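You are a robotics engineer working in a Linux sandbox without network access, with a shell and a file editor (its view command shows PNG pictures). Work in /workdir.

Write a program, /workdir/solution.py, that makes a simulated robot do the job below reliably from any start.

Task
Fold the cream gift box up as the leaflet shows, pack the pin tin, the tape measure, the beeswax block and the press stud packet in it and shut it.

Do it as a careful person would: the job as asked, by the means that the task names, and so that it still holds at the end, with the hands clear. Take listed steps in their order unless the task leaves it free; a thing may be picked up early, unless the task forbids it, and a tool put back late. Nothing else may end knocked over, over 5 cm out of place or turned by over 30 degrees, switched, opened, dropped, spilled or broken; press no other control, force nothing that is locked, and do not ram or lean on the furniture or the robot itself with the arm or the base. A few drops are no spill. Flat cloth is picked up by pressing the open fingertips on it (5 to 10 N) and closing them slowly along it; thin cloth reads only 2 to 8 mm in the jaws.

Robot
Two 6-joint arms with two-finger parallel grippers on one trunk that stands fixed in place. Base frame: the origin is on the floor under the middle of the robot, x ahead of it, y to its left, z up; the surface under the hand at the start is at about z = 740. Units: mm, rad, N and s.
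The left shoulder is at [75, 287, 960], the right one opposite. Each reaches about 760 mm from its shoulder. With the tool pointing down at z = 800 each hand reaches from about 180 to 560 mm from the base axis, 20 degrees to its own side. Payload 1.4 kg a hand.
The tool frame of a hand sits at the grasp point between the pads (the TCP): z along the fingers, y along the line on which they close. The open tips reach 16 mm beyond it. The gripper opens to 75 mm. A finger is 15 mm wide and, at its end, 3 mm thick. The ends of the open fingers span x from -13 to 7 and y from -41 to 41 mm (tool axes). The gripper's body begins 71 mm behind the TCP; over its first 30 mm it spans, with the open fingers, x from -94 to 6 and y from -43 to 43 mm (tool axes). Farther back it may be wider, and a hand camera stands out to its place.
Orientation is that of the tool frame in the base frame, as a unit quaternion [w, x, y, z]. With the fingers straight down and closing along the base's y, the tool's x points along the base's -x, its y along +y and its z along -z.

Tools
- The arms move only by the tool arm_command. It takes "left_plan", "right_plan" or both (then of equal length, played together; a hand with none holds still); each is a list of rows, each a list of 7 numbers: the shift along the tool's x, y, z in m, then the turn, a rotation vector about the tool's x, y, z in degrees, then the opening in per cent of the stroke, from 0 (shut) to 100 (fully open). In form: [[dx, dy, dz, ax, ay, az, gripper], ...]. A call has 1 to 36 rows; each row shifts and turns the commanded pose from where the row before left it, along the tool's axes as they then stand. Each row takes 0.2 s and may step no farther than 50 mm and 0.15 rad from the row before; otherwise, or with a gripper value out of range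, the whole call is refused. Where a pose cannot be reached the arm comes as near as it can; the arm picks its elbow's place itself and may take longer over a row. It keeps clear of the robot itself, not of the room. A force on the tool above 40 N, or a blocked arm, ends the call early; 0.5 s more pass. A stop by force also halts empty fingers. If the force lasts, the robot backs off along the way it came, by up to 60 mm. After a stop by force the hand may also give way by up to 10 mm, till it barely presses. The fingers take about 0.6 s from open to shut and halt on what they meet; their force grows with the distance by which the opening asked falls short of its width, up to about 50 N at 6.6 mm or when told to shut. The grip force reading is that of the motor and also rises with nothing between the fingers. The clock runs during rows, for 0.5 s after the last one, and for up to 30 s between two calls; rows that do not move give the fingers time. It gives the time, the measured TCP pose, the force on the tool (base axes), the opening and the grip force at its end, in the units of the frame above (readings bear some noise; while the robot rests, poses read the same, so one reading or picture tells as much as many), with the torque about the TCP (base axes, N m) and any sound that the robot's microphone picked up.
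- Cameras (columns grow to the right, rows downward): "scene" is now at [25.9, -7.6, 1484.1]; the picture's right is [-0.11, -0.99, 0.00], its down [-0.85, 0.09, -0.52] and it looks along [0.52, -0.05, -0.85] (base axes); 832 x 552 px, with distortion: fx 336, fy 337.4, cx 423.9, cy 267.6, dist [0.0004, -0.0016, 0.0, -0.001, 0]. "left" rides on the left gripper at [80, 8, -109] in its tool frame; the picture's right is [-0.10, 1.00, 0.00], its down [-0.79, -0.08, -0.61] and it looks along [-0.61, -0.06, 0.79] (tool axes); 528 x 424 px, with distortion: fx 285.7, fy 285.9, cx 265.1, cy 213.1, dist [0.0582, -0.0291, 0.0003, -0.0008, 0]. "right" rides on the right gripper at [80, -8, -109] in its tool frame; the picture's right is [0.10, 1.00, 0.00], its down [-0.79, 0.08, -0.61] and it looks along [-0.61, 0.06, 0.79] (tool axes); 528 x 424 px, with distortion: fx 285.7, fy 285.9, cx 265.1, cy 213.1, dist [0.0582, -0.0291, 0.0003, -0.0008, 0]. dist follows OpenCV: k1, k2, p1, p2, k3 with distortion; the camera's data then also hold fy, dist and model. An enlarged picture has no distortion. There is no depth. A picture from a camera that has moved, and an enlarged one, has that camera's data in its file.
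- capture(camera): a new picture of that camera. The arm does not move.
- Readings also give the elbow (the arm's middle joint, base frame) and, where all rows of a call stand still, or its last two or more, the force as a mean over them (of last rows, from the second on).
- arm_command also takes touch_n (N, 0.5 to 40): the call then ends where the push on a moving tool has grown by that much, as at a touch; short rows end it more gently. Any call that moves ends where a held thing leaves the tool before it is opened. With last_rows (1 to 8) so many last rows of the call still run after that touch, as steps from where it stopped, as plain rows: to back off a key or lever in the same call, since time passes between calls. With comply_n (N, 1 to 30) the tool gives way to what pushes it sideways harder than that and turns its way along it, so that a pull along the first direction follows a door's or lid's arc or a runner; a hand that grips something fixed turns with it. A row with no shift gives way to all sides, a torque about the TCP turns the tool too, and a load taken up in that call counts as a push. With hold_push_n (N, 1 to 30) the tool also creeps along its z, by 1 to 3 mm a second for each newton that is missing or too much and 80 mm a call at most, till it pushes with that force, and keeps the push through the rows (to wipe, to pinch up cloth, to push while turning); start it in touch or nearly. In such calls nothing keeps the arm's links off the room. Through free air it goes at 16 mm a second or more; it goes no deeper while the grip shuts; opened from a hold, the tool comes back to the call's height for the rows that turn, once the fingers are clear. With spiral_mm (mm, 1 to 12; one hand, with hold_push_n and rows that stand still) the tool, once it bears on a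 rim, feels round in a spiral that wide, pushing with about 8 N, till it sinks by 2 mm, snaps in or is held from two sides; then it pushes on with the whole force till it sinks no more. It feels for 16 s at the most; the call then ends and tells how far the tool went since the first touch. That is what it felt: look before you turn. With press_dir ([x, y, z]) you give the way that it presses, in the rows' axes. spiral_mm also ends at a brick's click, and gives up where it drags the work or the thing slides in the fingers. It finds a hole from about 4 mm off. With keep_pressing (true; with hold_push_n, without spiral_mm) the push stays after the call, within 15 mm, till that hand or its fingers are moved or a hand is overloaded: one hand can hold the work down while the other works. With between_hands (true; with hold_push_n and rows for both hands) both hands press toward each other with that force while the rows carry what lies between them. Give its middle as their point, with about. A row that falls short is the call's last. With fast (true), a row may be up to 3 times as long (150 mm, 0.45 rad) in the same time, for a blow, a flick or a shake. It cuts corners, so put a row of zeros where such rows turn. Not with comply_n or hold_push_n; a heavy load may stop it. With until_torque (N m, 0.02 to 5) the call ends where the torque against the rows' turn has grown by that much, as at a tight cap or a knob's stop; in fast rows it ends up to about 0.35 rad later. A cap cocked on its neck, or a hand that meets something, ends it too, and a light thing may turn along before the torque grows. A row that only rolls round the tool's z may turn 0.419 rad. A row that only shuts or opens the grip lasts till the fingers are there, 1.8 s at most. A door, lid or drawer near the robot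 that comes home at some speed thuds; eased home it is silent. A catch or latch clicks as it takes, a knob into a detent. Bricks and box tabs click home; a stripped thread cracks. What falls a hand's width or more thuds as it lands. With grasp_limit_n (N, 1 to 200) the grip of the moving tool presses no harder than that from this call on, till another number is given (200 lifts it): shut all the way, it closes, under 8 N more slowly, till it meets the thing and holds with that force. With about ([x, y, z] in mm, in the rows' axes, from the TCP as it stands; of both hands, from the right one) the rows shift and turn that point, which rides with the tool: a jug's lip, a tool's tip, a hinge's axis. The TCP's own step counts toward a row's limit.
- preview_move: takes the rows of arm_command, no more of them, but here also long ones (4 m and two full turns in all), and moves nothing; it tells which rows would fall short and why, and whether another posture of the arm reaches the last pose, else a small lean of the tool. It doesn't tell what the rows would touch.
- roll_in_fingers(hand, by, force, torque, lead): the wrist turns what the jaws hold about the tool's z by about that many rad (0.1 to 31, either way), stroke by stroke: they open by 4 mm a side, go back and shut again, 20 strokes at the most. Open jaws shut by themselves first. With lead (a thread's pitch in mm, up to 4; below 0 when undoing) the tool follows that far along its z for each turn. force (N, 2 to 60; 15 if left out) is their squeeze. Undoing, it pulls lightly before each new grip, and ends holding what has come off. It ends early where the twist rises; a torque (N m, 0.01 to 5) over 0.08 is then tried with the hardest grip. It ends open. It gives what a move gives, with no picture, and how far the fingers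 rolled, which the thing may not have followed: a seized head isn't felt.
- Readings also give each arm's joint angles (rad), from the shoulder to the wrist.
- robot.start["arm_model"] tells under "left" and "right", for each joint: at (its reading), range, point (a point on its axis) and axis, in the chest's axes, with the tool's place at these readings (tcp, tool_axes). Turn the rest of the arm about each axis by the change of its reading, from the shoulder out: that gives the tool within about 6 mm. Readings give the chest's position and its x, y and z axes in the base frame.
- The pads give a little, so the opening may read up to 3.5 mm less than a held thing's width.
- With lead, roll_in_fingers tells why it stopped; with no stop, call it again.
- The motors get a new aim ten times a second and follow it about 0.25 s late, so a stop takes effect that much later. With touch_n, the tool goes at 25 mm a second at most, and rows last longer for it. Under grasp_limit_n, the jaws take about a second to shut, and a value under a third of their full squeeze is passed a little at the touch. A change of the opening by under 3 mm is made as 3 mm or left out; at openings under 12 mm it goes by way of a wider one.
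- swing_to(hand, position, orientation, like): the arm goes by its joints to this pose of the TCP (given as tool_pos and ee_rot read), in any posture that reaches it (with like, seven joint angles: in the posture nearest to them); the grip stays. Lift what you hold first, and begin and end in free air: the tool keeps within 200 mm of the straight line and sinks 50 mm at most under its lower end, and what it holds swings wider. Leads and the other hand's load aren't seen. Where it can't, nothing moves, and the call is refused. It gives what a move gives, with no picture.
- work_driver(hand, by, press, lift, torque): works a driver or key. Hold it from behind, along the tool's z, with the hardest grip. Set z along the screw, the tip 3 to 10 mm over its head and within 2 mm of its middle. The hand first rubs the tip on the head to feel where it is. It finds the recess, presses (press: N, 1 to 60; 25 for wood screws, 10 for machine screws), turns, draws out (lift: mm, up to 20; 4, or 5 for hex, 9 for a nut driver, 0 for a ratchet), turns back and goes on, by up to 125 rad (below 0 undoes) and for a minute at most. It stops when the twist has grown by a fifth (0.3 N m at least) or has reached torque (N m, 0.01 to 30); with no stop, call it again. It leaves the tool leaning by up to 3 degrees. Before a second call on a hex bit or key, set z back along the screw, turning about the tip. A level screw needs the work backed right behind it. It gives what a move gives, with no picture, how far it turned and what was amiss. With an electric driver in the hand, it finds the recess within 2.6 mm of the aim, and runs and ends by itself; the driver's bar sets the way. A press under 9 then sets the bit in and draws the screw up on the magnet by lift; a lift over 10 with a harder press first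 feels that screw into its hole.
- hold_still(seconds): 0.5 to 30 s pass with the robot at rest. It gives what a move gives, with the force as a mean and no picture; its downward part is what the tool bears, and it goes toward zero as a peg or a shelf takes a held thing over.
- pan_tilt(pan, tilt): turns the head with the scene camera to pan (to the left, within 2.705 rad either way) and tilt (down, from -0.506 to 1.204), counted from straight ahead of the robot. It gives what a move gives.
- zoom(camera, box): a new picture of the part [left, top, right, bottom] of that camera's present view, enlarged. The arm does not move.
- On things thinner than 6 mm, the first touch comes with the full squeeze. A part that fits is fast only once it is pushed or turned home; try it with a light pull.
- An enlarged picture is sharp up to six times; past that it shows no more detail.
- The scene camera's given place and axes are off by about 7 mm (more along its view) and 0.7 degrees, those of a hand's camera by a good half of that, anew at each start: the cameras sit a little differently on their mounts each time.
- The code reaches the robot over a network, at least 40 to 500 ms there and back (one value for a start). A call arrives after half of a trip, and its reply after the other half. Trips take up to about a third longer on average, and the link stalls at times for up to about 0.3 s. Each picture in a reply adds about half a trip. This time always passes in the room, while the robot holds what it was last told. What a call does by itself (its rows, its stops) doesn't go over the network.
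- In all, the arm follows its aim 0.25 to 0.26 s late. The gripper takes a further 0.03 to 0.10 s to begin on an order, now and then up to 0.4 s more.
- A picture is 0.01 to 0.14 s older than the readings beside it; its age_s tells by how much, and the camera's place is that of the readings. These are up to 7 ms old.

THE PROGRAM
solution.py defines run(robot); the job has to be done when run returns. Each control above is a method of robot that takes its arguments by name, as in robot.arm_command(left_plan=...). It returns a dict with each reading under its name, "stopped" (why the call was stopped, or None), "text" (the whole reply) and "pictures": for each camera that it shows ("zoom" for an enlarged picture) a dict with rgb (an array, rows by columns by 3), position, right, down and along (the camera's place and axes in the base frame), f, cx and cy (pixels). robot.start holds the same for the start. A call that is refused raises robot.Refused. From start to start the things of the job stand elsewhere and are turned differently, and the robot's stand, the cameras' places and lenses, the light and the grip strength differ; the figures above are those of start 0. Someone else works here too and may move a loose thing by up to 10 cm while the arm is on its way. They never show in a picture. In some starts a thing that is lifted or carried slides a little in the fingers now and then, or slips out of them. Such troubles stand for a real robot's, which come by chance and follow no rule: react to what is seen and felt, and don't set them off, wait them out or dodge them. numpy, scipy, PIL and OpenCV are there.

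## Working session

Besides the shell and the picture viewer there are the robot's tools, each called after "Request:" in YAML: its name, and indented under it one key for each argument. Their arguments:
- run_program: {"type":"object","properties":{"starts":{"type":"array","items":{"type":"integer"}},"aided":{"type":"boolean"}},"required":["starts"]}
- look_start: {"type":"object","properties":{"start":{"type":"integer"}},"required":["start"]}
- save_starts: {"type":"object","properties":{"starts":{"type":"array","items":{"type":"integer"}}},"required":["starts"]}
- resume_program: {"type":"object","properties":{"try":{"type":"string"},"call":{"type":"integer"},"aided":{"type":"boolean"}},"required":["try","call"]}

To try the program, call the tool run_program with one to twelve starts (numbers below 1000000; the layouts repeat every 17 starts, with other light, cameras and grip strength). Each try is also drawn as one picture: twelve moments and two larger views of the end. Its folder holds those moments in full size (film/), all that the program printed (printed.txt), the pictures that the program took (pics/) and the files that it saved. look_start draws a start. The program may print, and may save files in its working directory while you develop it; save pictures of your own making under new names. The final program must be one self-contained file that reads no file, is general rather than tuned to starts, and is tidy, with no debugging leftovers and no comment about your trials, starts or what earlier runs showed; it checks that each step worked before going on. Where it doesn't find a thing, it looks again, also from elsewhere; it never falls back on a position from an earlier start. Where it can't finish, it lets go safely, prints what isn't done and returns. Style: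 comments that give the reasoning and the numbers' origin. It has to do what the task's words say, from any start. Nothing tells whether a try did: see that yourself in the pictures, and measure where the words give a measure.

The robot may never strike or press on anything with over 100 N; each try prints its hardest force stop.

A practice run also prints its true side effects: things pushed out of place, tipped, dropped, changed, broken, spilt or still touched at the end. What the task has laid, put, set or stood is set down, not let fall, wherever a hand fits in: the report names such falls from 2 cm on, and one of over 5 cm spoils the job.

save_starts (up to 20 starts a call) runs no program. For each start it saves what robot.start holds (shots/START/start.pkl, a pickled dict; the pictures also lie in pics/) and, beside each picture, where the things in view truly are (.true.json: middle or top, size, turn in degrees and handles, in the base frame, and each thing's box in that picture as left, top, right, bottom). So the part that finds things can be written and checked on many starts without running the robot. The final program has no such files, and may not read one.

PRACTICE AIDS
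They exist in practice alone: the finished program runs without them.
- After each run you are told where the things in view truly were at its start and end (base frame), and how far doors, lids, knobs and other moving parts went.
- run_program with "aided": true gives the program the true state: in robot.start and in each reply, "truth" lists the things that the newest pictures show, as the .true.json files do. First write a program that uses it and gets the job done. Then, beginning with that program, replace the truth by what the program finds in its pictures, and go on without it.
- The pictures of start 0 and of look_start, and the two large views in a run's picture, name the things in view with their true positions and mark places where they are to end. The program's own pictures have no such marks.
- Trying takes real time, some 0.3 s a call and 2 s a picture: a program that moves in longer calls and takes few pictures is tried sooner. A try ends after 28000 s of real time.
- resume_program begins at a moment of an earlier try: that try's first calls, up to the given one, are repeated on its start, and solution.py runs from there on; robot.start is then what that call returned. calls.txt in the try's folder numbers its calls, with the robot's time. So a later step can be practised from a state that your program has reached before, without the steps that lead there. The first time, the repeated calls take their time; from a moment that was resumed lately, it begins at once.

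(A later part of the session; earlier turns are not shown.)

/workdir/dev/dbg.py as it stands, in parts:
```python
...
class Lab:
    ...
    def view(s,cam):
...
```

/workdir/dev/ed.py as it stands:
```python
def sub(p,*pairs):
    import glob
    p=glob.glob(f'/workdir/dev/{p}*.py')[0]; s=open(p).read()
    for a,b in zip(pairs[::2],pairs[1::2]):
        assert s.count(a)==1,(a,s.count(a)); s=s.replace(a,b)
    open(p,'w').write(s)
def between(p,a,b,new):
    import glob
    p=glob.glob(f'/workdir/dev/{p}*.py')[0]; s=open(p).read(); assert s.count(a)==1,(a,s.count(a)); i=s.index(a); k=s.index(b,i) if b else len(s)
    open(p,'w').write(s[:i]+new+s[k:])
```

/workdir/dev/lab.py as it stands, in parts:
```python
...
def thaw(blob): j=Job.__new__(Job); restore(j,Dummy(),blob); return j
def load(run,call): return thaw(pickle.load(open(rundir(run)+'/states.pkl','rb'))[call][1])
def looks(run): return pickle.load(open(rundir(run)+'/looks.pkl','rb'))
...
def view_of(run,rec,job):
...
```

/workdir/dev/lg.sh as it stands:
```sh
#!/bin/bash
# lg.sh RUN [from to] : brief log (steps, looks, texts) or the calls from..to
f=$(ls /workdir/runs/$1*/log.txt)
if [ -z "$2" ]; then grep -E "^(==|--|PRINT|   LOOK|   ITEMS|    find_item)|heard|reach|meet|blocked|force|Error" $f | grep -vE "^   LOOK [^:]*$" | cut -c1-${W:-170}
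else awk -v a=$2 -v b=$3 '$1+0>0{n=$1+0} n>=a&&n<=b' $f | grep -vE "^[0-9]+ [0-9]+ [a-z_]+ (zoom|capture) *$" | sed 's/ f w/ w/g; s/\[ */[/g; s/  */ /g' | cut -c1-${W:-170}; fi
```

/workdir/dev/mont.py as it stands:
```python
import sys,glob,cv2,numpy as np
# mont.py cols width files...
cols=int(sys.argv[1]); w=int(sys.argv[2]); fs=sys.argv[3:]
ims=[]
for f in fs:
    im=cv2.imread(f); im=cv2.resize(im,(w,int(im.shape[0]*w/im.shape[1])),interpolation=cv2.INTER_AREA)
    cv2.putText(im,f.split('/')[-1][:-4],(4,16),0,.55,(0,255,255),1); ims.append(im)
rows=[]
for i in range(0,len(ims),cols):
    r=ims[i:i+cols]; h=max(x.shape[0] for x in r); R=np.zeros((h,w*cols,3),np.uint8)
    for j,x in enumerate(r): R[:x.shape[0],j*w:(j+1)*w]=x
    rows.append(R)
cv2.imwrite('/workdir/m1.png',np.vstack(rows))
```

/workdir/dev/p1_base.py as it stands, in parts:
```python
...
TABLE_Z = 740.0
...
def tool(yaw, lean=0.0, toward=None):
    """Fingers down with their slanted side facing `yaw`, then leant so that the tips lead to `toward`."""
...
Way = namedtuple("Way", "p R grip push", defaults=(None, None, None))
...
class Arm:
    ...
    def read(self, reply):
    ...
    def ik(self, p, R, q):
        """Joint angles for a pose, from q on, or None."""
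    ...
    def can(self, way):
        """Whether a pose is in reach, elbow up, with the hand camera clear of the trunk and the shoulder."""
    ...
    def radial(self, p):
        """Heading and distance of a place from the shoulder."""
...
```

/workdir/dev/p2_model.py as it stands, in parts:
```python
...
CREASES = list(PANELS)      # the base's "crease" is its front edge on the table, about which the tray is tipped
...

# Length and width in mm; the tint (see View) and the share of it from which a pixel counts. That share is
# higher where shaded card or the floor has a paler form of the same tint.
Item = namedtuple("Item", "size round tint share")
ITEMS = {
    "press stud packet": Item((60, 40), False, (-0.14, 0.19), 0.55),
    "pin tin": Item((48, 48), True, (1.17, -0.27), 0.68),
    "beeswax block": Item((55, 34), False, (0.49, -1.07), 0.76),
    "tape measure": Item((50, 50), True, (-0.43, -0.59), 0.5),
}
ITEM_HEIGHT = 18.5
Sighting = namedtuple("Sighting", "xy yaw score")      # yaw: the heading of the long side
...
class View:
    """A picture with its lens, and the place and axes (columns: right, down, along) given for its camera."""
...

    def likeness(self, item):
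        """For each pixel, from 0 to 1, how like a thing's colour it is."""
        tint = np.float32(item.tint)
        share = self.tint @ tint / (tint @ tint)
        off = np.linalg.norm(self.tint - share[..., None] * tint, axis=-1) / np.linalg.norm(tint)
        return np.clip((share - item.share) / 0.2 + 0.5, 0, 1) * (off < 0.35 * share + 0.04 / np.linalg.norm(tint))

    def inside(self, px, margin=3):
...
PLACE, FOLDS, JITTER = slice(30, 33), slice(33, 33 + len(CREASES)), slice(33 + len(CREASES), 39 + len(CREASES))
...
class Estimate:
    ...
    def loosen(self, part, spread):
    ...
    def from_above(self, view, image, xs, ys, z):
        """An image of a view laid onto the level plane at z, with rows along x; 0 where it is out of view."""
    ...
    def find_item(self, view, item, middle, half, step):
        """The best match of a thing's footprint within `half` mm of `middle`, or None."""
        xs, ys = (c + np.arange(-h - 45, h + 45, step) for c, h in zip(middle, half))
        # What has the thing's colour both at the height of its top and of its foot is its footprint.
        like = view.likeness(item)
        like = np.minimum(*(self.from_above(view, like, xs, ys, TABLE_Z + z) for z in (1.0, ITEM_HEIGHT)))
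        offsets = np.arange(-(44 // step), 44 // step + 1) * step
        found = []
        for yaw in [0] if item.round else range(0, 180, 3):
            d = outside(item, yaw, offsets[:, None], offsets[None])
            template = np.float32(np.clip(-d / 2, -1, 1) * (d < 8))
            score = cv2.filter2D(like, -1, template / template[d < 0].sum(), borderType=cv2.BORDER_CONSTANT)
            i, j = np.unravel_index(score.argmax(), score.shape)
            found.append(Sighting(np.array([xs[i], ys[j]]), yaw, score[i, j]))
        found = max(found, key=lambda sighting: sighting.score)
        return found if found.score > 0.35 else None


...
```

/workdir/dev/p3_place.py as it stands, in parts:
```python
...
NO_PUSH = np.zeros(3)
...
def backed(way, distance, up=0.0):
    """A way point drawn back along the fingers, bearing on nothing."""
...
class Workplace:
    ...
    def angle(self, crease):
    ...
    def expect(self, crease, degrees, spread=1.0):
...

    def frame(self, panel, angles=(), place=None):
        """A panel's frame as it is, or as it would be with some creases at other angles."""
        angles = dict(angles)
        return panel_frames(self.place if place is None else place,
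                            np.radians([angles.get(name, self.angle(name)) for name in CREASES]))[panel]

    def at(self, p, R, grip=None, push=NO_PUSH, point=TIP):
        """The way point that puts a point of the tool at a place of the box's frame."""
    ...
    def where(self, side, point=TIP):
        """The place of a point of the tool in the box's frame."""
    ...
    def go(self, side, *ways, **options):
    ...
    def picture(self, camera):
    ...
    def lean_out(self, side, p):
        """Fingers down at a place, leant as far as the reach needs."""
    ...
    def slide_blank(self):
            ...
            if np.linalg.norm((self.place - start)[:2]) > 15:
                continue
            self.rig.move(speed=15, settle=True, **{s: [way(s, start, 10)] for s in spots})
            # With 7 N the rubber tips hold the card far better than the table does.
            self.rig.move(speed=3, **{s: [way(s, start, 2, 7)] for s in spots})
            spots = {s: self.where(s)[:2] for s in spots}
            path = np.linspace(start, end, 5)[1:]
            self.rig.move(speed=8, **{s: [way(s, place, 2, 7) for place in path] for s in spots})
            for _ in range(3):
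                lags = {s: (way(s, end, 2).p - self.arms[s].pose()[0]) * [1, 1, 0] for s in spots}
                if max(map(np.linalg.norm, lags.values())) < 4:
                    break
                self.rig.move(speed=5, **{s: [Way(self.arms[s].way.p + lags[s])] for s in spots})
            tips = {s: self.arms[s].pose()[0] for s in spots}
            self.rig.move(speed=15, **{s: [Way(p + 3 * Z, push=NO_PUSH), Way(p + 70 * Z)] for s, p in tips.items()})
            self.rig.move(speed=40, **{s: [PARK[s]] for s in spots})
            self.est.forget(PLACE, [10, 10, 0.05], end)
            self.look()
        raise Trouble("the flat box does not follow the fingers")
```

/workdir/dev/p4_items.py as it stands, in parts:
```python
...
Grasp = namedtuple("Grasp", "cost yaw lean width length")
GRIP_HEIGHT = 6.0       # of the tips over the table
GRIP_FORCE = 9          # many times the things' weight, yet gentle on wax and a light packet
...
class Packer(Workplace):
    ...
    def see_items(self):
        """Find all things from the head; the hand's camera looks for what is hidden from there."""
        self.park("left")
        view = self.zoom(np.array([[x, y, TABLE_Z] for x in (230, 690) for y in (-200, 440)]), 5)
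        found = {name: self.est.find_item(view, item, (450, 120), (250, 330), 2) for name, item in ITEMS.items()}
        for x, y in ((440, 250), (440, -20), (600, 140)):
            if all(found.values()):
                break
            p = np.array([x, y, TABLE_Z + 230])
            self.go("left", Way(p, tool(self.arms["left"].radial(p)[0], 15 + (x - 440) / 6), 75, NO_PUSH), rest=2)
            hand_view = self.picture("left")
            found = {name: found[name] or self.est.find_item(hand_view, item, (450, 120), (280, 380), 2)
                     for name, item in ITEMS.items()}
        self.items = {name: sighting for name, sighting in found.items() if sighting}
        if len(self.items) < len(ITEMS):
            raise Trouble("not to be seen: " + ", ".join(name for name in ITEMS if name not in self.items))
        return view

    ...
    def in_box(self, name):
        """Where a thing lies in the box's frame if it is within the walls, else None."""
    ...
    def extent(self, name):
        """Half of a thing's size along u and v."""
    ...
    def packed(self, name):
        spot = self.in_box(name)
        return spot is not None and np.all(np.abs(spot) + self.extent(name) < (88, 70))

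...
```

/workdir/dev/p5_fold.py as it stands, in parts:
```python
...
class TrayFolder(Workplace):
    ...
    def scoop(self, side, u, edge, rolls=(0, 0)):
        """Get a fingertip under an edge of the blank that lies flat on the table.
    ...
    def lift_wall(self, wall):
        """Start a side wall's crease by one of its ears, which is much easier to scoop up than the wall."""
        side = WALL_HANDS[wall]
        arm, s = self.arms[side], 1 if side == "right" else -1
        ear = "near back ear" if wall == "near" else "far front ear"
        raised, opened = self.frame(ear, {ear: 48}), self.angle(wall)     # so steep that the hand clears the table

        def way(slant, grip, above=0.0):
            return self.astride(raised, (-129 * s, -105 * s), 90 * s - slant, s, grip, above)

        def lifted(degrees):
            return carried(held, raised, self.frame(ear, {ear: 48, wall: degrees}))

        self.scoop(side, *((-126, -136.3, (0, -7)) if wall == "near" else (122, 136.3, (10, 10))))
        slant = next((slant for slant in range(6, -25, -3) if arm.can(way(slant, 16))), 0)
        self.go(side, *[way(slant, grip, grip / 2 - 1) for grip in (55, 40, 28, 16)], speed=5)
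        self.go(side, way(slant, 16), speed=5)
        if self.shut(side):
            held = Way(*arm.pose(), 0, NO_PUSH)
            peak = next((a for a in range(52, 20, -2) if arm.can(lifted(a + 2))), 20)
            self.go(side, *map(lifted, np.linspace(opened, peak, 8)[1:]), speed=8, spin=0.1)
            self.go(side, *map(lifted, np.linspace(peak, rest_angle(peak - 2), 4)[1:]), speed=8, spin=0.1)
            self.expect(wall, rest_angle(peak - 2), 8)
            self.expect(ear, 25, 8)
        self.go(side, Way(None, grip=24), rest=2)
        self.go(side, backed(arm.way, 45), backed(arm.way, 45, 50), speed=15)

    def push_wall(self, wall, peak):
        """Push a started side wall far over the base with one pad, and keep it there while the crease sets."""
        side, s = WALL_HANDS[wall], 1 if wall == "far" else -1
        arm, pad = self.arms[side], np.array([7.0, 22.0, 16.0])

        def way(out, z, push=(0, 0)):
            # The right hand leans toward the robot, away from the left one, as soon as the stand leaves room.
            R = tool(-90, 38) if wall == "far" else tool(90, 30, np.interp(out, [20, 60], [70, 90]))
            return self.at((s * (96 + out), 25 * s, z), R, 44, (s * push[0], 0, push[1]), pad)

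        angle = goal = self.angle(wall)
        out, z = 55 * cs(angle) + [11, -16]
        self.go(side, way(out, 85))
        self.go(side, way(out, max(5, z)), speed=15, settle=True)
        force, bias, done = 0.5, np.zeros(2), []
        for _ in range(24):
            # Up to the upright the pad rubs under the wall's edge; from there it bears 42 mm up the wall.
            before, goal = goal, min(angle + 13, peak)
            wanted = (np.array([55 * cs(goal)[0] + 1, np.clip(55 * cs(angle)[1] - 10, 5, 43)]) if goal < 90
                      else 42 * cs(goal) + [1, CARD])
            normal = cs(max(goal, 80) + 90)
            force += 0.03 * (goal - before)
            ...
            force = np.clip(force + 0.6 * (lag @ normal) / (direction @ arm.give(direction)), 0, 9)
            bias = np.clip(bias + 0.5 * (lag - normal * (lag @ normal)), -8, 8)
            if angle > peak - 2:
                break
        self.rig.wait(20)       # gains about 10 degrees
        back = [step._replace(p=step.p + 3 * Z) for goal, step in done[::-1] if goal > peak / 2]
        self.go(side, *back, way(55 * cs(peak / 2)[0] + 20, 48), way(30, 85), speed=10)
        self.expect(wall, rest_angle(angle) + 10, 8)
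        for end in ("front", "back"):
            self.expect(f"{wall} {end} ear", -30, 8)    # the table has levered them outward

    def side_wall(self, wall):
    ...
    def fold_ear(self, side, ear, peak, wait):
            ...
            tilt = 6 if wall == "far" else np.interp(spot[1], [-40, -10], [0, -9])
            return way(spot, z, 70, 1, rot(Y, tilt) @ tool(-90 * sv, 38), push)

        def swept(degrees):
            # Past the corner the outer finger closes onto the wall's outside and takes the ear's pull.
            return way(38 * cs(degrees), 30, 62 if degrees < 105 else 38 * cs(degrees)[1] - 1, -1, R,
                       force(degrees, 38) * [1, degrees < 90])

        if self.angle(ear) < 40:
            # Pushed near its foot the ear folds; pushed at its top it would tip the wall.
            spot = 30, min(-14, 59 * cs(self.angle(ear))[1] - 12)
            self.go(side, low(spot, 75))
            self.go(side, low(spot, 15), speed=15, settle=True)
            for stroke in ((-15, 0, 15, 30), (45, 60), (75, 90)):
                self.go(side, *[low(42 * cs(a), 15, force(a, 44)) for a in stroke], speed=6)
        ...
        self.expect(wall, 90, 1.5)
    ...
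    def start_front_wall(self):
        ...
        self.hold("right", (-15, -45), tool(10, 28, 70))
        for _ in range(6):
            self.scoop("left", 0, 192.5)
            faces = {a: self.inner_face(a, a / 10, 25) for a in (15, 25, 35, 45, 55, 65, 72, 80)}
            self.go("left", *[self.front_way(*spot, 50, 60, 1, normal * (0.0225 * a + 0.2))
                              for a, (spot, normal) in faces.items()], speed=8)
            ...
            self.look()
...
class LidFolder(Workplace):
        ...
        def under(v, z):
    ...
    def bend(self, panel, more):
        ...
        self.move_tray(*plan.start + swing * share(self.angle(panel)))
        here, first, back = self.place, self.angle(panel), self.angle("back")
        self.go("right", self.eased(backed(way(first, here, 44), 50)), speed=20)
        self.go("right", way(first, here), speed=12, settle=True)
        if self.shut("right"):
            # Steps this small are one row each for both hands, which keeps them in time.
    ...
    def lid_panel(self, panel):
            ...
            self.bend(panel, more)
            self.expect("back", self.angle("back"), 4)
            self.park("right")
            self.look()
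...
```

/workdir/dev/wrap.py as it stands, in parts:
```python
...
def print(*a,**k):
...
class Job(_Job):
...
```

View /workdir/m1.png

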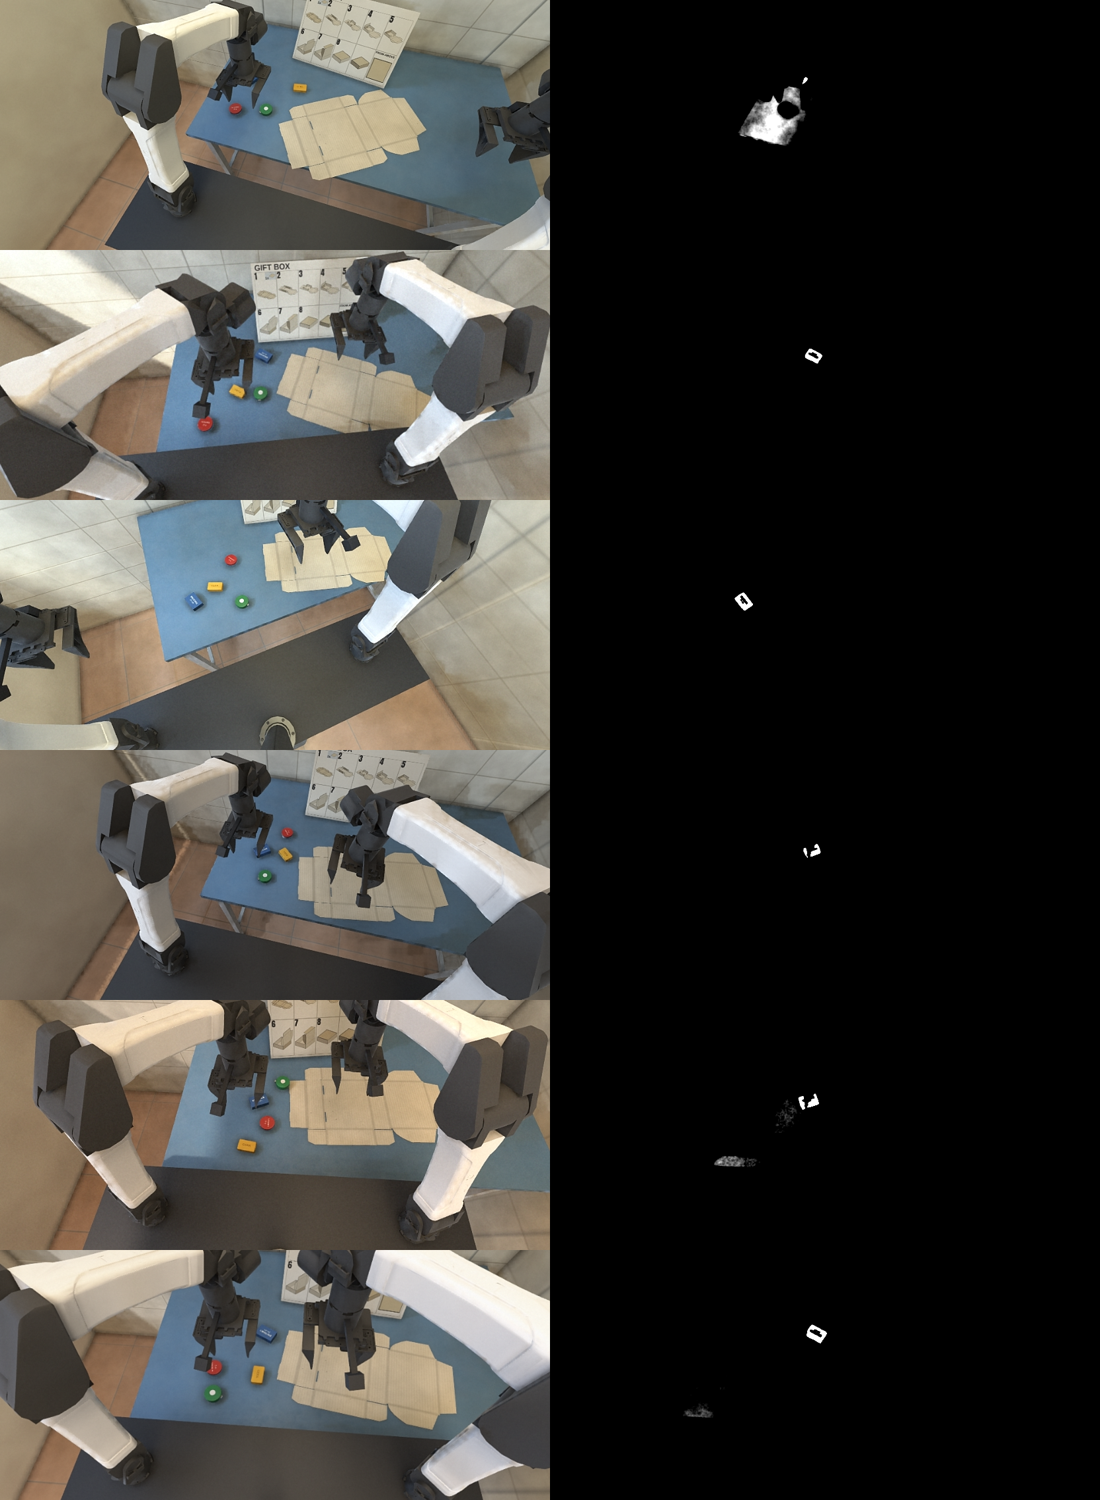

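```bash
cd /workdir; cat > /tmp/e.py <<'E'
exec(open('/workdir/dev/ed.py').read())
sub('p2','''Item((60, 40), False, (-0.14, 0.19), 0.55)''','''Item((60, 40), False, (-0.11, 0.17), 0.5)''',
'''    def likeness(self, item):
        """For each pixel, from 0 to 1, how like a thing's colour it is."""
''','''    def share(self, item):
        """For each pixel, how much of a thing's tint it has; -1 where it has another hue."""
''',
'''        return np.clip((share - item.share) / 0.2 + 0.5, 0, 1) * (off < 0.35 * share + 0.04 / np.linalg.norm(tint))
''','''        return np.where(off < 0.35 * np.abs(share) + 0.04 / np.linalg.norm(tint), share, -1)
''',
'''        like = view.likeness(item)
        like = np.minimum(*(self.from_above(view, like, xs, ys, TABLE_Z + z) for z in (1.0, ITEM_HEIGHT)))
''','''        share = view.share(item)
        share = np.minimum(*(cv2.morphologyEx(self.from_above(view, share, xs, ys, TABLE_Z + z), cv2.MORPH_CLOSE,
                                              np.ones((12 // step + 1,) * 2))      # closed over white lettering
                             for z in (1.0, ITEM_HEIGHT)))
        if item.tint[1] > 0:
            # Shadows make the table bluer, and light off the card makes a blue thing less so.
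            share -= np.maximum(cv2.morphologyEx(share, cv2.MORPH_OPEN, np.ones((64 // step + 1,) * 2)), -0.25)
        like = np.clip((share - item.share) / 0.2 + 0.5, 0, 1)
''')
sub('p3','''    def frame(self, panel''','''    def doubt(self, creases, degrees):
        """Have the next look search for creases that may have moved by about so much."""
        for crease in creases:
            i = FOLDS.start + CREASES.index(crease)
            self.est.loosen(slice(i, i + 1), np.radians(degrees))

    def frame(self, panel''')
between('p4','''        for x, y in ((440, 250), (440, -20)''','''            hand_view = ''','''        for x, y in ((420, 250), (400, -40), (560, 140)):
            if all(found.values()):
                break
            p = np.array([x, y, TABLE_Z + 170])
            self.go("left", Way(p, self.lean_out("left", p), 75, NO_PUSH), rest=2)
''')
sub('p5','''        self.scoop(side, *((-126''','''        def on_ear(z):
            return self.at((-107 * s, -118 * s, z), tool(0, 30, 90 * s), 0)

        self.doubt([wall, ear], 12)
        self.scoop(side, *((-126''',
'''        self.go(side, backed(arm.way, 45), backed(arm.way, 45, 50), speed=15)

    def push_wall''','''        self.go(side, backed(arm.way, 45), backed(arm.way, 45, 20), speed=15)
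        # An ear left over 28 degrees up would dig into the table and jam the wall, so it is smoothed down again.
        # That is done close to the wall's crease, which then bears almost nothing.
        self.go(side, on_ear(65), on_ear(42), speed=15, settle=True)
        self.go(side, on_ear(3), speed=6, rest=15)
        self.go(side, on_ear(80), speed=15)

    def push_wall''',
'''            self.expect(ear, 25, 8)''','''            self.expect(ear, 15, 10)''',
'''        angle = goal = self.angle(wall)
''','''        angle = goal = self.angle(wall)
        ears = [f"{wall} {end} ear" for end in ("front", "back")]
        self.doubt([wall, *ears], 30)
''',
'''        for end in ("front", "back"):
            self.expect(f"{wall} {end} ear", -30, 8)    # the table has levered them outward
''','''        for ear in ears:
            self.expect(ear, -25, 15)       # the table has levered them outward
''',
'''        if self.angle(ear) < 40:
''','''        self.doubt([ear], 40)
        if self.angle(ear) < 40:
''',
'''        for _ in range(6):
            self.scoop("left", 0, 192.5)
''','''        for _ in range(6):
            self.doubt(["front"], 15)
            self.scoop("left", 0, 192.5)
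''',
'''        for _ in range(3):
            self.go("right", under(-353, 90))
''','''        for _ in range(3):
            self.doubt(["back"], 15)
            self.go("right", under(-353, 90))
''',
'''        here, first, back = self.place, self.angle(panel), self.angle("back")
''','''        here, first, back = self.place, self.angle(panel), self.angle("back")
        self.doubt([panel], 30)
        self.doubt(["back", "lid", "flap"], 6)      # these are carried along, or brushed by the hand
''',
'''            self.expect("back", self.angle("back"), 4)
''','''''')
E
python3 /tmp/e.py; cat > /tmp/b.py <<'E'
exec(open('/workdir/dev/lab.py').read())
np.set_printoptions(precision=2)
for s in range(17):
    st=pickle.load(open(f'/workdir/shots/{s}/start.pkl','rb'))
    class R: start=st
    j=Job(R); o=f'{s:2d} '
    for cam in ('scene','left'):
      T={t['name']:t for t in json.load(open(f'/workdir/shots/{s}/pics/000_{cam}.true.json'))['things']}
      v=View(st['pictures'][cam],cam,j.tables[cam])
      for name,item in ITEMS.items():
        f=j.est.find_item(v,item,(450,120),(250,330),2)
        o+=(f'| {f.score:.2f} {np.linalg.norm(f.xy-T[name]["centre"][:2]) if name in T else 999:3.0f} ' if f else '| none     ' if name in T else '|   --     ')
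      o+='  ##'
    print(o)
for rec in looks('067')[:0]+[r for r in looks('067') if r['fn']=='find_item' and r['n'] in(31,611,635,637)]:
    job=thaw(rec['state']); v=view_of('067',rec,job); name=[k for k,i in ITEMS.items() if i.size==rec['args'][0][0]][0]
    f=job.est.find_item(v,ITEMS[name],*rec['args'][1:]); print(rec['n'],name,f and (f.xy-rec['things'][name]['centre'][:2],f.yaw,rec['things'][name]['yaw']%180,round(f.score,2)))
E
python3 /tmp/b.py
```

```text
 0 | 0.94  11 | 0.79   6 | 0.65   9 | 0.65   9   ##| 0.95  26 | 0.94  11 | 0.80  12 | 0.72  11   ##
 1 | 0.97  23 | 0.82  23 | none     | 0.75  16   ##| 0.99   8 | 0.94   6 | 0.56  24 | 0.64   9   ##
 2 | 0.98  15 | 0.78  14 | 0.78  14 | 0.70  15   ##| 0.83  10 | 0.89   7 | none     | 0.86   9   ##
 3 | 0.88  22 | 0.75  30 | 0.65  21 | 0.69  22   ##| 0.97  10 | none     | none     | none       ##
 4 | 0.97  11 | 0.84   9 | 0.82   7 | 0.48   9   ##| 0.97  12 | 0.89   9 | none     | 0.64  14   ##
 5 | 0.67  82 | 0.65   5 | 0.59   3 | 0.77   6   ##| 0.40  26 | 0.78  13 | 0.72  27 | 0.66  16   ##
 6 | 0.98  18 | 0.80  18 | 0.81  14 | 0.73  16   ##| none     | none     | none     | 0.62  14   ##
 7 | 0.62  70 | 0.68   6 | 0.63   7 | 0.70   4   ##| 0.79  11 | 0.57  11 | 0.60  11 | 0.80   7   ##
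 8 | 0.89   4 | 0.72  11 | 0.75   4 | 0.61   6   ##| 0.95  20 | none     | 0.64  14 | 0.72  34   ##
 9 | 0.99  10 | 0.86  11 | 0.75  10 | 0.68  11   ##| 0.41 227 | none     | none     | none       ##
10 | 0.92   9 | 0.79   2 | 0.77   8 | 0.62  12   ##| none     | none     | none     | none       ##
11 | 0.93   9 | 0.75   8 | none     | none       ##| 0.98  10 | 0.86   6 | 0.59  16 | 0.64  12   ##
12 | 0.61 258 | 0.78   1 | 0.75   3 | 0.66   7   ##| 0.95   5 | 0.89   3 | 0.95   1 | 0.66   6   ##
13 | 0.93  18 | 0.62  23 | 0.83  20 | 0.75  24   ##| 0.97  15 | 0.89   9 | 0.87  10 | 0.84  12   ##
14 | 0.98  13 | 0.74  17 | 0.76  13 | 0.67  13   ##| none     | none     | none     | none       ##
15 | 0.97   4 | 0.66   9 | 0.67   6 | 0.67   2   ##| 0.96  22 | none     | none     | none       ##
16 | 0.94   9 | none     | 0.70  12 | 0.72  10   ##| 0.98  18 | 0.81  13 | 0.67  25 | 0.80  15   ##
31 press stud packet (array([10., -1.]), 135, 133.0, np.float32(0.91))
31 pin tin (array([12.,  0.]), 0, 50.0, np.float32(0.83))
31 beeswax block (array([ 9., -1.]), 78, 78.0, np.float32(0.8))
31 tape measure (array([ 8., -4.]), 0, 71.0, np.float32(0.92))
611 press stud packet (array([9., 5.]), 132, 133.0, np.float32(0.98))
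635 press stud packet (array([13., -1.]), 90, 83.0, np.float32(0.75))
635 pin tin (array([12.,  0.]), 0, 50.0, np.float32(0.83))
635 beeswax block (array([ 9., -1.]), 78, 78.0, np.float32(0.8))
635 tape measure (array([10., -4.]), 0, 71.0, np.float32(0.91))
637 press stud packet None
```

```bash
cd /workdir; cat > /tmp/e.py <<'E'
exec(open('/workdir/dev/ed.py').read())
between('p4','''        found = {name: self.est.find_item(view, item, (450''','''        if len(self.items) < len(ITEMS)''','''        self.items, views = {}, [view]
        for spot in ((420, 250), (400, -40), (560, 140), None):
            for name, item in ITEMS.items():
                seen = self.est.find_item(views[-1], item, (450, 120), (250, 330), 2)
                if seen and seen.score > self.items.get(name, NOT_SEEN).score:
                    self.items[name] = seen
            # A thing in full view scores over 0.7; less may be a part of it, or a shadow.
            if not spot or all(self.items.get(name, NOT_SEEN).score > 0.66 for name in ITEMS):
                break
            p = np.r_[spot, TABLE_Z + 170]
            self.go("left", Way(p, self.lean_out("left", p), 75, NO_PUSH), rest=2)
            views.append(self.picture("left"))
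''')
sub('p4','''GRIP_HEIGHT = 6.0 ''','''NOT_SEEN = Sighting(None, 0, 0.0)
GRIP_HEIGHT = 6.0 ''')
E
python3 /tmp/e.py; cat > /tmp/b.py <<'E'
exec(open('/workdir/dev/lab.py').read())
j=load('067',604)
for spot in ((420, 250), (400, -40), (560, 140)):
    p=np.r_[spot,TABLE_Z+170]; w=Way(p,j.lean_out('left',p),75,NO_PUSH); print(j.arms['left'].can(w), j.arms['left'].ik(w.p,w.R,j.arms['left'].aim))
E
python3 /tmp/b.py; dev/mk.py 067 604
```

```text
True [0.1 0.3 1.7 0.9 1.6 0. ]
True [0.8 0.8 0.9 1.2 1.6 0. ]
True [0.3 0.9 0.7 1.2 1.6 0. ]
runs/067_start1 604 pack the four things
built 1884 lines
```

Request:
resume_program:
  try: "067_start1"
  call: 604
  aided: true

```text
start 1: the program ran to its end; ended at 1712 s after 173 calls; force stops 0; side effects: none; picture: runs/068_start1/film.png
truly, at the start (base frame, mm): cream gift box middle [390.0, -72.0, 741.0], turned -171.0 degrees; pin tin middle [363.0, 257.0, 749.0], turned -130.0 degrees; cream gift box inside top [390.0, -73.0, 742.0], turned -171.0 degrees; tape measure middle [277.0, 201.0, 750.0], turned 71.0 degrees; beeswax block middle [636.0, 234.0, 749.0], turned 78.0 degrees; press stud packet middle [453.0, 190.0, 749.0], turned 133.0 degrees; cream gift box right front ear middle [251.0, 14.0, 741.0], turned to -0.0 degrees (shut 90.0, open 0.0); cream gift box right side middle [268.0, -91.0, 741.0], turned to 0.0 degrees (shut 90.0, open 0.0); cream gift box front wall middle [373.0, 34.0, 741.0], turned to -0.0 degrees (shut 90.0, open 0.0); cream gift box inner wall middle [364.0, 93.0, 741.0], turned to -0.0 degrees (shut 90.0, open 0.0); cream gift box wall top middle [368.0, 64.0, 741.0], turned to -0.0 degrees (shut 90.0, open 0.0); cream gift box right back ear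 middle [285.0, -196.0, 741.0], turned to 0.0 degrees (shut 90.0, open 0.0); cream gift box back wall middle [407.0, -177.0, 741.0], turned to -0.0 degrees (shut 90.0, open 0.0); cream gift box left front ear middle [495.0, 53.0, 741.0], turned to -0.0 degrees (shut 90.0, open 0.0); cream gift box left side middle [512.0, -52.0, 741.0], turned to 0.0 degrees (shut 90.0, open 0.0); cream gift box right lid wing middle [311.0, -301.0, 741.0], turned to 0.0 degrees (shut 90.0, open 0.0)
truly, at the end (base frame, mm): cream gift box middle [352.0, -63.0, 741.0], turned 173.0 degrees; pin tin middle [395.0, -35.0, 751.0], turned 148.0 degrees; cream gift box inside top [351.0, -64.0, 742.0], turned 173.0 degrees; tape measure middle [318.0, -30.0, 752.0], turned 20.0 degrees; beeswax block middle [310.0, -96.0, 751.0], turned -7.0 degrees; press stud packet middle [390.0, -96.0, 751.0], turned 83.0 degrees; cream gift box lid flap middle [319.0, -333.0, 847.0], turned to 60.4 degrees (shut 90.0, open 0.0); cream gift box lid middle [328.0, -260.0, 795.0], turned to -5.1 degrees (shut 90.0, open 0.0); cream gift box right lid wing middle [235.0, -245.0, 816.0], turned to 86.7 degrees (shut 90.0, open 0.0); cream gift box left lid wing middle [420.0, -267.0, 816.0], turned to 91.3 degrees (shut 90.0, open 0.0); cream gift box back wall middle [339.0, -166.0, 754.0], turned to 27.2 degrees (shut 90.0, open 0.0); cream gift box right back ear middle [275.0, -134.0, 769.0], turned to 84.4 degrees (shut 90.0, open 0.0); cream gift box left back ear middle [409.0, -150.0, 768.0], turned to 85.2 degrees (shut 90.0, open 0.0); cream gift box wall top middle [361.0, 14.0, 796.0], turned to 87.7 degrees (shut 90.0, open 0.0); cream gift box front wall middle [361.0, 16.0, 769.0], turned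 to 89.5 degrees (shut 90.0, open 0.0); cream gift box inner wall middle [360.0, 11.0, 769.0], turned to 91.5 degrees (shut 90.0, open 0.0)
truly, parts that move: cream gift box right front ear turns from 90 (shut) to 0 (open) degrees: -0 at the start, -75.1 to 161.5 on the way, 89.6 at the end; cream gift box right side turns from 90 (shut) to 0 (open) degrees: 0 at the start, 0 to 162.2 on the way, 89.1 at the end; cream gift box front wall turns from 90 (shut) to 0 (open) degrees: -0 at the start, -8.2 to 90.5 on the way, 89.5 at the end; cream gift box inner wall turns from 90 (shut) to 0 (open) degrees: -0 at the start, -0 to 106.8 on the way, 91.5 at the end; cream gift box wall top turns from 90 (shut) to 0 (open) degrees: -0 at the start, -0 to 102.6 on the way, 87.7 at the end; cream gift box right back ear turns from 90 (shut) to 0 (open) degrees: 0 at the start, -75.7 to 154.5 on the way, 84.4 at the end; cream gift box back wall turns from 90 (shut) to 0 (open) degrees: -0 at the start, -8.1 to 90.3 on the way, 27.2 at the end; cream gift box left front ear turns from 90 (shut) to 0 (open) degrees: -0 at the start, -38 to 160.7 on the way, 89.6 at the end
Trying to pack the four things: not to be seen: tape measure
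Trying to pack the four things: not to be seen: tape measure
Trying to pack the four things: not to be seen: tape measure
Not done: pack the four things; shut the lid
calls 777 t 1711 cpu 24
```

```bash
cd /workdir; W=200 dev/lg.sh 068 | head -50; ls runs/068*/pics | grep png | tr '\n' ' '; f=($(ls runs/068*/pics/*.png | tail -4)); python3 dev/mont.py 2 800 ${f[@]}
```

```text
== STEP 19 pack the four things (call 604, cpu 2)
   LOOK [362.2 -63.9  -6.6] d[10.2 -1.9  0.4] back:22>22/28 lid:4>4/-5 nbe:87>86/84 nw:89>87/87
   ITEMS press[465 189]135 s0.91 d[12. -1.] pin[375 257]0 s0.83 d[12.  0.] beeswax[645 233]78 s0.80 d[ 9. -1.] tape[287 197]0 s0.91 d[10. -4.]
-- pick press stud packet (call 606)
    find_item [463 195] 132 s0.99
-- put (call 618)
   LOOK [362.1 -64.   -6.6] d[10.1 -1.   0.4] back:22>22/28 lid:4>4/-5 nbe:86>83/84 nw:87>89/87
   ITEMS press[ 401 -107]90 s0.75 d[14. -2.] pin[375 257]0 s0.83 d[12.  0.] beeswax[645 233]78 s0.80 d[ 9. -1.] tape[287 197]0 s0.91 d[10. -4.]
-- pick press stud packet (call 635)
    find_item [ 396 -106] 84 s0.96
-- put (call 647)
   LOOK [361.8 -64.5  -6.7] d[ 9.8 -1.5  0.3] back:22>22/28 lid:4>4/-5 nbe:83>84/84 nw:89>86/87
   ITEMS press[403 -99]90 s0.72 d[13. -3.] pin[375 257]0 s0.83 d[12.  0.] beeswax[645 233]78 s0.80 d[ 9. -1.] tape[287 197]0 s0.91 d[10. -4.]
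-- pick pin tin (call 661)
    find_item [375 260] 0 s0.81
-- put (call 673)
   LOOK [361.8 -64.4  -6.7] d[ 9.8 -1.4  0.3] back:22>21/28 lid:4>3/-5 nbe:84>82/84 nw:86>88/87
   ITEMS press[403 -99]90 s0.71 d[13. -3.] pin[411 -37]0 s0.85 d[16. -2.] beeswax[645 233]78 s0.80 d[ 9. -1.] tape[287 197]0 s0.91 d[10. -4.]
-- pick beeswax block (call 688)
    find_item [643 237] 78 s0.79
-- put (call 700)
   LOOK [361.8 -64.4  -6.7] d[ 9.8 -1.4  0.3] back:21>21/28 lid:3>3/-5 nbe:82>82/84 nw:88>88/87
   ITEMS press[403 -99]90 s0.70 d[13. -3.] pin[411 -37]0 s0.85 d[16. -2.] beeswax[321 -97]174 s0.96 d[11. -1.] tape[287 197]0 s0.91 d[10. -4.]
-- pick tape measure (call 714)
    find_item [287 203] 0 s0.72
-- put (call 726)
   LOOK [361.8 -64.3  -6.7] d[ 9.8 -1.3  0.3] back:21>21/28 lid:3>3/-5 nbe:82>81/84 nw:88>88/87
   ITEMS press[403 -99]90 s0.75 d[13. -3.] pin[409 -37]0 s0.91 d[14. -2.] beeswax[321 -97]174 s0.96 d[11. -1.]
PRINT Trying to pack the four things: not to be seen: tape measure
-- stand_back (call 746)
== STEP 19 pack the four things (call 751, cpu 16)
   LOOK [361.8 -64.3  -6.7] d[ 9.8 -1.3  0.3] back:21>21/28 lid:3>3/-5 nbe:81>81/84 nw:88>88/87
   ITEMS press[403 -99]90 s0.76 d[13. -3.] pin[409 -37]0 s0.91 d[14. -2.] beeswax[321 -97]174 s0.95 d[11. -1.]
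PRINT Trying to pack the four things: not to be seen: tape measure
-- stand_back (call 759)
== STEP 19 pack the four things (call 764, cpu 20)
   LOOK [361.8 -64.3  -6.7] d[ 9.8 -1.3  0.3] back:21>21/28 lid:3>3/-5 nbe:81>95/84 nw:88>87/87
   ITEMS press[403 -99]90 s0.76 d[13. -3.] pin[409 -37]0 s0.92 d[14. -2.] beeswax[321 -97]174 s0.95 d[11. -1.]
PRINT Trying to pack the four things: not to be seen: tape measure
-- stand_back (call 772)
PRINT Not done: pack the four things; shut the lid
667_zoom.png 668_zoom.png 673_left.png 697_zoom.png 698_zoom.png 703_left.png 724_zoom.png 725_zoom.png 730_left.png 751_zoom.png 752_zoom.png 757_left.png 778_zoom.png 779_zoom.png 784_left.png 805_zoom.png 806_zoom.png 808_left.png 810_left.png 812_left.png 818_zoom.png 819_zoom.png 821_left.png 823_left.png 825_left.png 831_zoom.png 832_zoom.png 834_left.png 836_left.png 838_left.png 
```

View /workdir/m1.png

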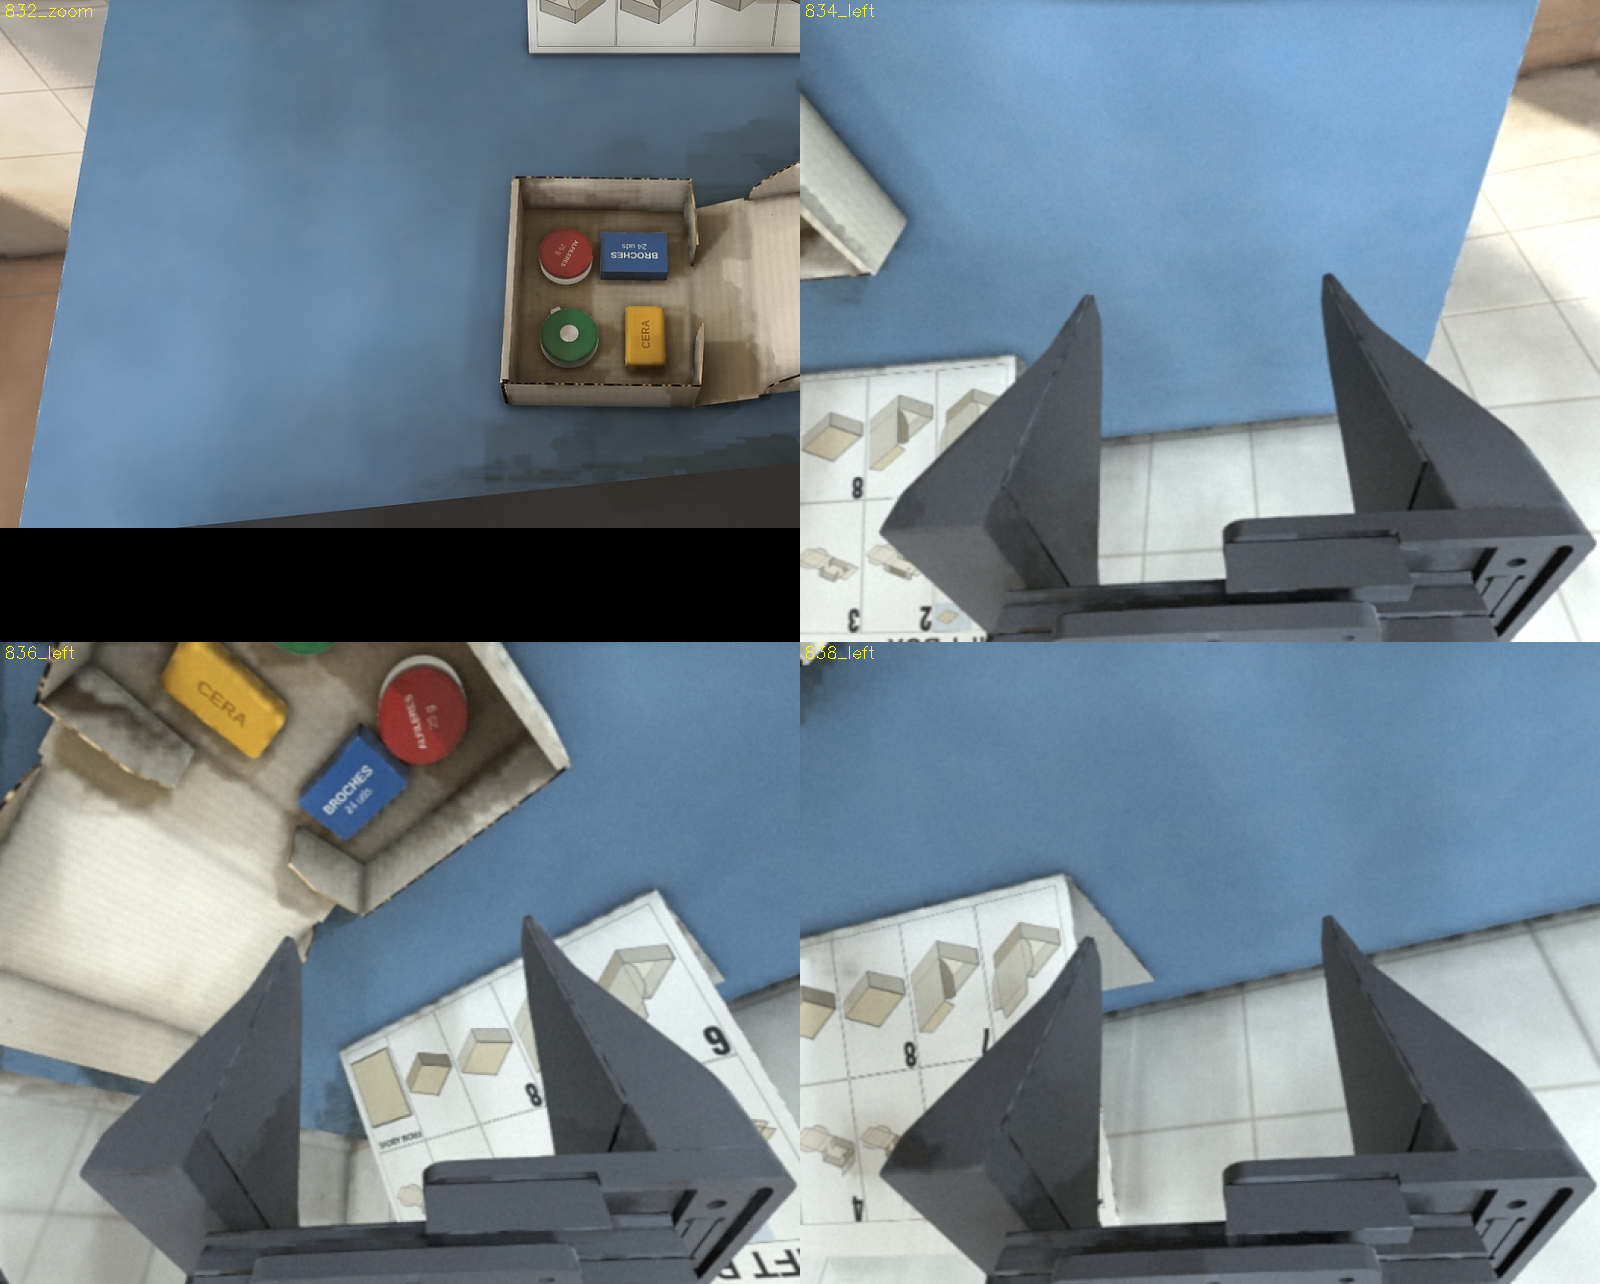

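```bash
cd /workdir; cat > /tmp/a.py <<'E'
exec(open('/workdir/dev/lab.py').read())
np.set_printoptions(precision=2)
L=looks('068'); seen=set()
for rec in L:
    if rec['fn']=='find_item' and rec['n'] not in seen and rec['n']<750:
        seen.add(rec['n']); job=thaw(rec['state'])
        try: v=view_of('068',rec,job)
        except KeyError: continue
        o=f"{rec['n']} {rec['camera']:6s}"
        for name in ITEMS:
            c=np.array(rec['things'][name]['centre'][:2])+[12,-1]
            a=np.linspace(0,6.28,40); xs,ys=c[0]+np.arange(-15,15.1,2.),c[1]+np.arange(-15,15.1,2.)
            t=np.dstack([job.est.from_above(v,v.tint[...,k],xs,ys,TABLE_Z+18) for k in(0,1)]).reshape(-1,2)
            o+=f" {name[:4]}{'*' if c[1]<0 else ' '}{np.median(t,0)}"
        print(o)
j=load('067',604)
for spot in ((260, 260), (300, 40), (420, 140)):
  for lean in (0,8,15):
    p=np.r_[spot,TABLE_Z+170]; w=Way(p,tool(j.arms['left'].radial(p)[0],lean),75,NO_PUSH); print(spot,lean,j.arms['left'].can(w), j.arms['left'].ik(w.p,w.R,j.arms['left'].aim))
E
python3 /tmp/a.py
```

```text
606 scene  pres [-0.15  0.18] pin  [ 1.24 -0.3 ] bees [ 0.5  -1.12] tape [-0.46 -0.64]
611 left   pres [-0.16  0.2 ] pin  [0. 0.] bees [ 0.49 -0.97] tape [0. 0.]
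635 scene  pres*[-0.07  0.15] pin  [ 1.24 -0.3 ] bees [ 0.5  -1.12] tape [-0.46 -0.64]
640 left   pres*[-0.09  0.19] pin  [0. 0.] bees [0. 0.] tape [0. 0.]
661 scene  pres*[-0.06  0.14] pin  [ 1.24 -0.3 ] bees [ 0.5  -1.12] tape [-0.46 -0.64]
666 left   pres*[0. 0.] pin  [ 1.19 -0.28] bees [ 0.27 -0.31] tape [0. 0.]
688 scene  pres*[-0.06  0.14] pin *[ 0.98 -0.33] bees [ 0.5  -1.12] tape [-0.45 -0.64]
693 left   pres*[0. 0.] pin *[0. 0.] bees [ 0.5  -1.09] tape [0. 0.]
714 scene  pres*[-0.06  0.14] pin *[ 0.99 -0.32] bees*[ 0.53 -1.15] tape [-0.46 -0.64]
719 left   pres*[ 0.19 -0.12] pin *[ 0.28 -0.27] bees*[ 0.23 -0.15] tape [-0.48 -0.63]
740 scene  pres*[-0.06  0.14] pin *[ 0.98 -0.33] bees*[ 0.53 -1.15] tape*[-0.15 -0.63]
742 left   pres*[0. 0.] pin *[0. 0.] bees*[0. 0.] tape*[0. 0.]
744 left   pres*[-0.09  0.18] pin *[ 1.08 -0.32] bees*[ 0.53 -1.12] tape*[0. 0.]
746 left   pres*[0. 0.] pin *[0. 0.] bees*[0. 0.] tape*[0. 0.]
(260, 260) 0 True [ 0.2  -0.07  2.11  1.1   1.57  0.  ]
(260, 260) 8 True [ 0.2  -0.21  2.22  1.    1.57  0.  ]
(260, 260) 15 False [ 0.2  -0.34  2.31  0.91  1.57  0.  ]
(300, 40) 0 True [0.83 0.5  1.41 1.23 1.57 0.  ]
(300, 40) 8 True [0.83 0.36 1.6  1.04 1.57 0.  ]
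(300, 40) 15 True [0.83 0.24 1.76 0.88 1.57 0.  ]
(420, 140) 0 True [0.42 0.68 1.13 1.33 1.57 0.  ]
(420, 140) 8 True [0.42 0.52 1.37 1.11 1.57 0.  ]
(420, 140) 15 True [0.42 0.39 1.56 0.93 1.57 0.  ]
```

```bash
cd /workdir; cat > /tmp/e.py <<'E'
exec(open('/workdir/dev/ed.py').read())
between('p2','''# Length and width in mm; the tint''','''ITEM_HEIGHT''','''# Length and width in mm; the tint (see View); the share of it from which a pixel counts, which is higher where
# shaded card or the floor has a paler form of it; and how far the hue may stray, as light off the card warms it.
Item = namedtuple("Item", "size round tint share stray")
ITEMS = {
    "press stud packet": Item((60, 40), False, (-0.11, 0.17), 0.45, 0.45),
    "pin tin": Item((48, 48), True, (1.17, -0.27), 0.62, 0.3),
    "beeswax block": Item((55, 34), False, (0.49, -1.07), 0.76, 0.35),
    "tape measure": Item((50, 50), True, (-0.43, -0.59), 0.45, 0.7),
}
''')
sub('p2','off < 0.35 * np.abs(share)','off < item.stray * np.abs(share)')
sub('p4','((420, 250), (400, -40), (560, 140), None)','((270, 250), (300, 40), (430, 150), None)',
'Way(p, self.lean_out("left", p), 75, NO_PUSH), rest=2)\n            views','Way(p, tool(self.arms["left"].radial(p)[0]), 75, NO_PUSH), rest=2)\n            views',
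'''        spot = self.in_box(name)
        return spot is not None and np.all(np.abs(spot) + self.extent(name) < (88, 70))''','''        """Whether a thing lies in the box, clear of the walls that the wings and the flap slide down."""
        spot = self.in_box(name)
        return spot is not None and np.all((abs(spot[0]), spot[1]) + self.extent(name) < (88, 70))''')
E
python3 /tmp/e.py; cat > /tmp/b.py <<'E'
exec(open('/workdir/dev/lab.py').read())
np.set_printoptions(precision=2)
for rec in [r for r in looks('068') if r['fn']=='find_item' and r['n'] in(606,740,744)]:
    job=thaw(rec['state']); v=view_of('068',rec,job); name=[k for k,i in ITEMS.items() if i.size==rec['args'][0][0]][0]
    f=job.est.find_item(v,ITEMS[name],*rec['args'][1:]); print(rec['n'],name,f and (f.xy-rec['things'][name]['centre'][:2],f.yaw,rec['things'][name]['yaw']%180,round(f.score,2)))
E
python3 /tmp/b.py; dev/mk.py 068 751
```

```text
606 press stud packet (array([10., -1.]), 135, 133.0, np.float32(0.94))
606 pin tin (array([12.,  0.]), 0, 50.0, np.float32(0.84))
606 beeswax block (array([ 9., -1.]), 78, 78.0, np.float32(0.8))
606 tape measure (array([10., -4.]), 0, 71.0, np.float32(0.93))
740 press stud packet (array([13., -3.]), 90, 83.0, np.float32(0.72))
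740 pin tin (array([16., -2.]), 0, 148.0, np.float32(0.85))
740 beeswax block (array([11., -1.]), 174, 173.0, np.float32(0.96))
740 tape measure (array([11., -3.]), 0, 20.0, np.float32(0.7))
744 press stud packet (array([13., -3.]), 90, 83.0, np.float32(0.76))
744 pin tin (array([14., -2.]), 0, 148.0, np.float32(0.92))
744 beeswax block (array([11.,  1.]), 174, 173.0, np.float32(0.91))
744 tape measure None
runs/068_start1 751 pack the four things
built 1885 lines
```

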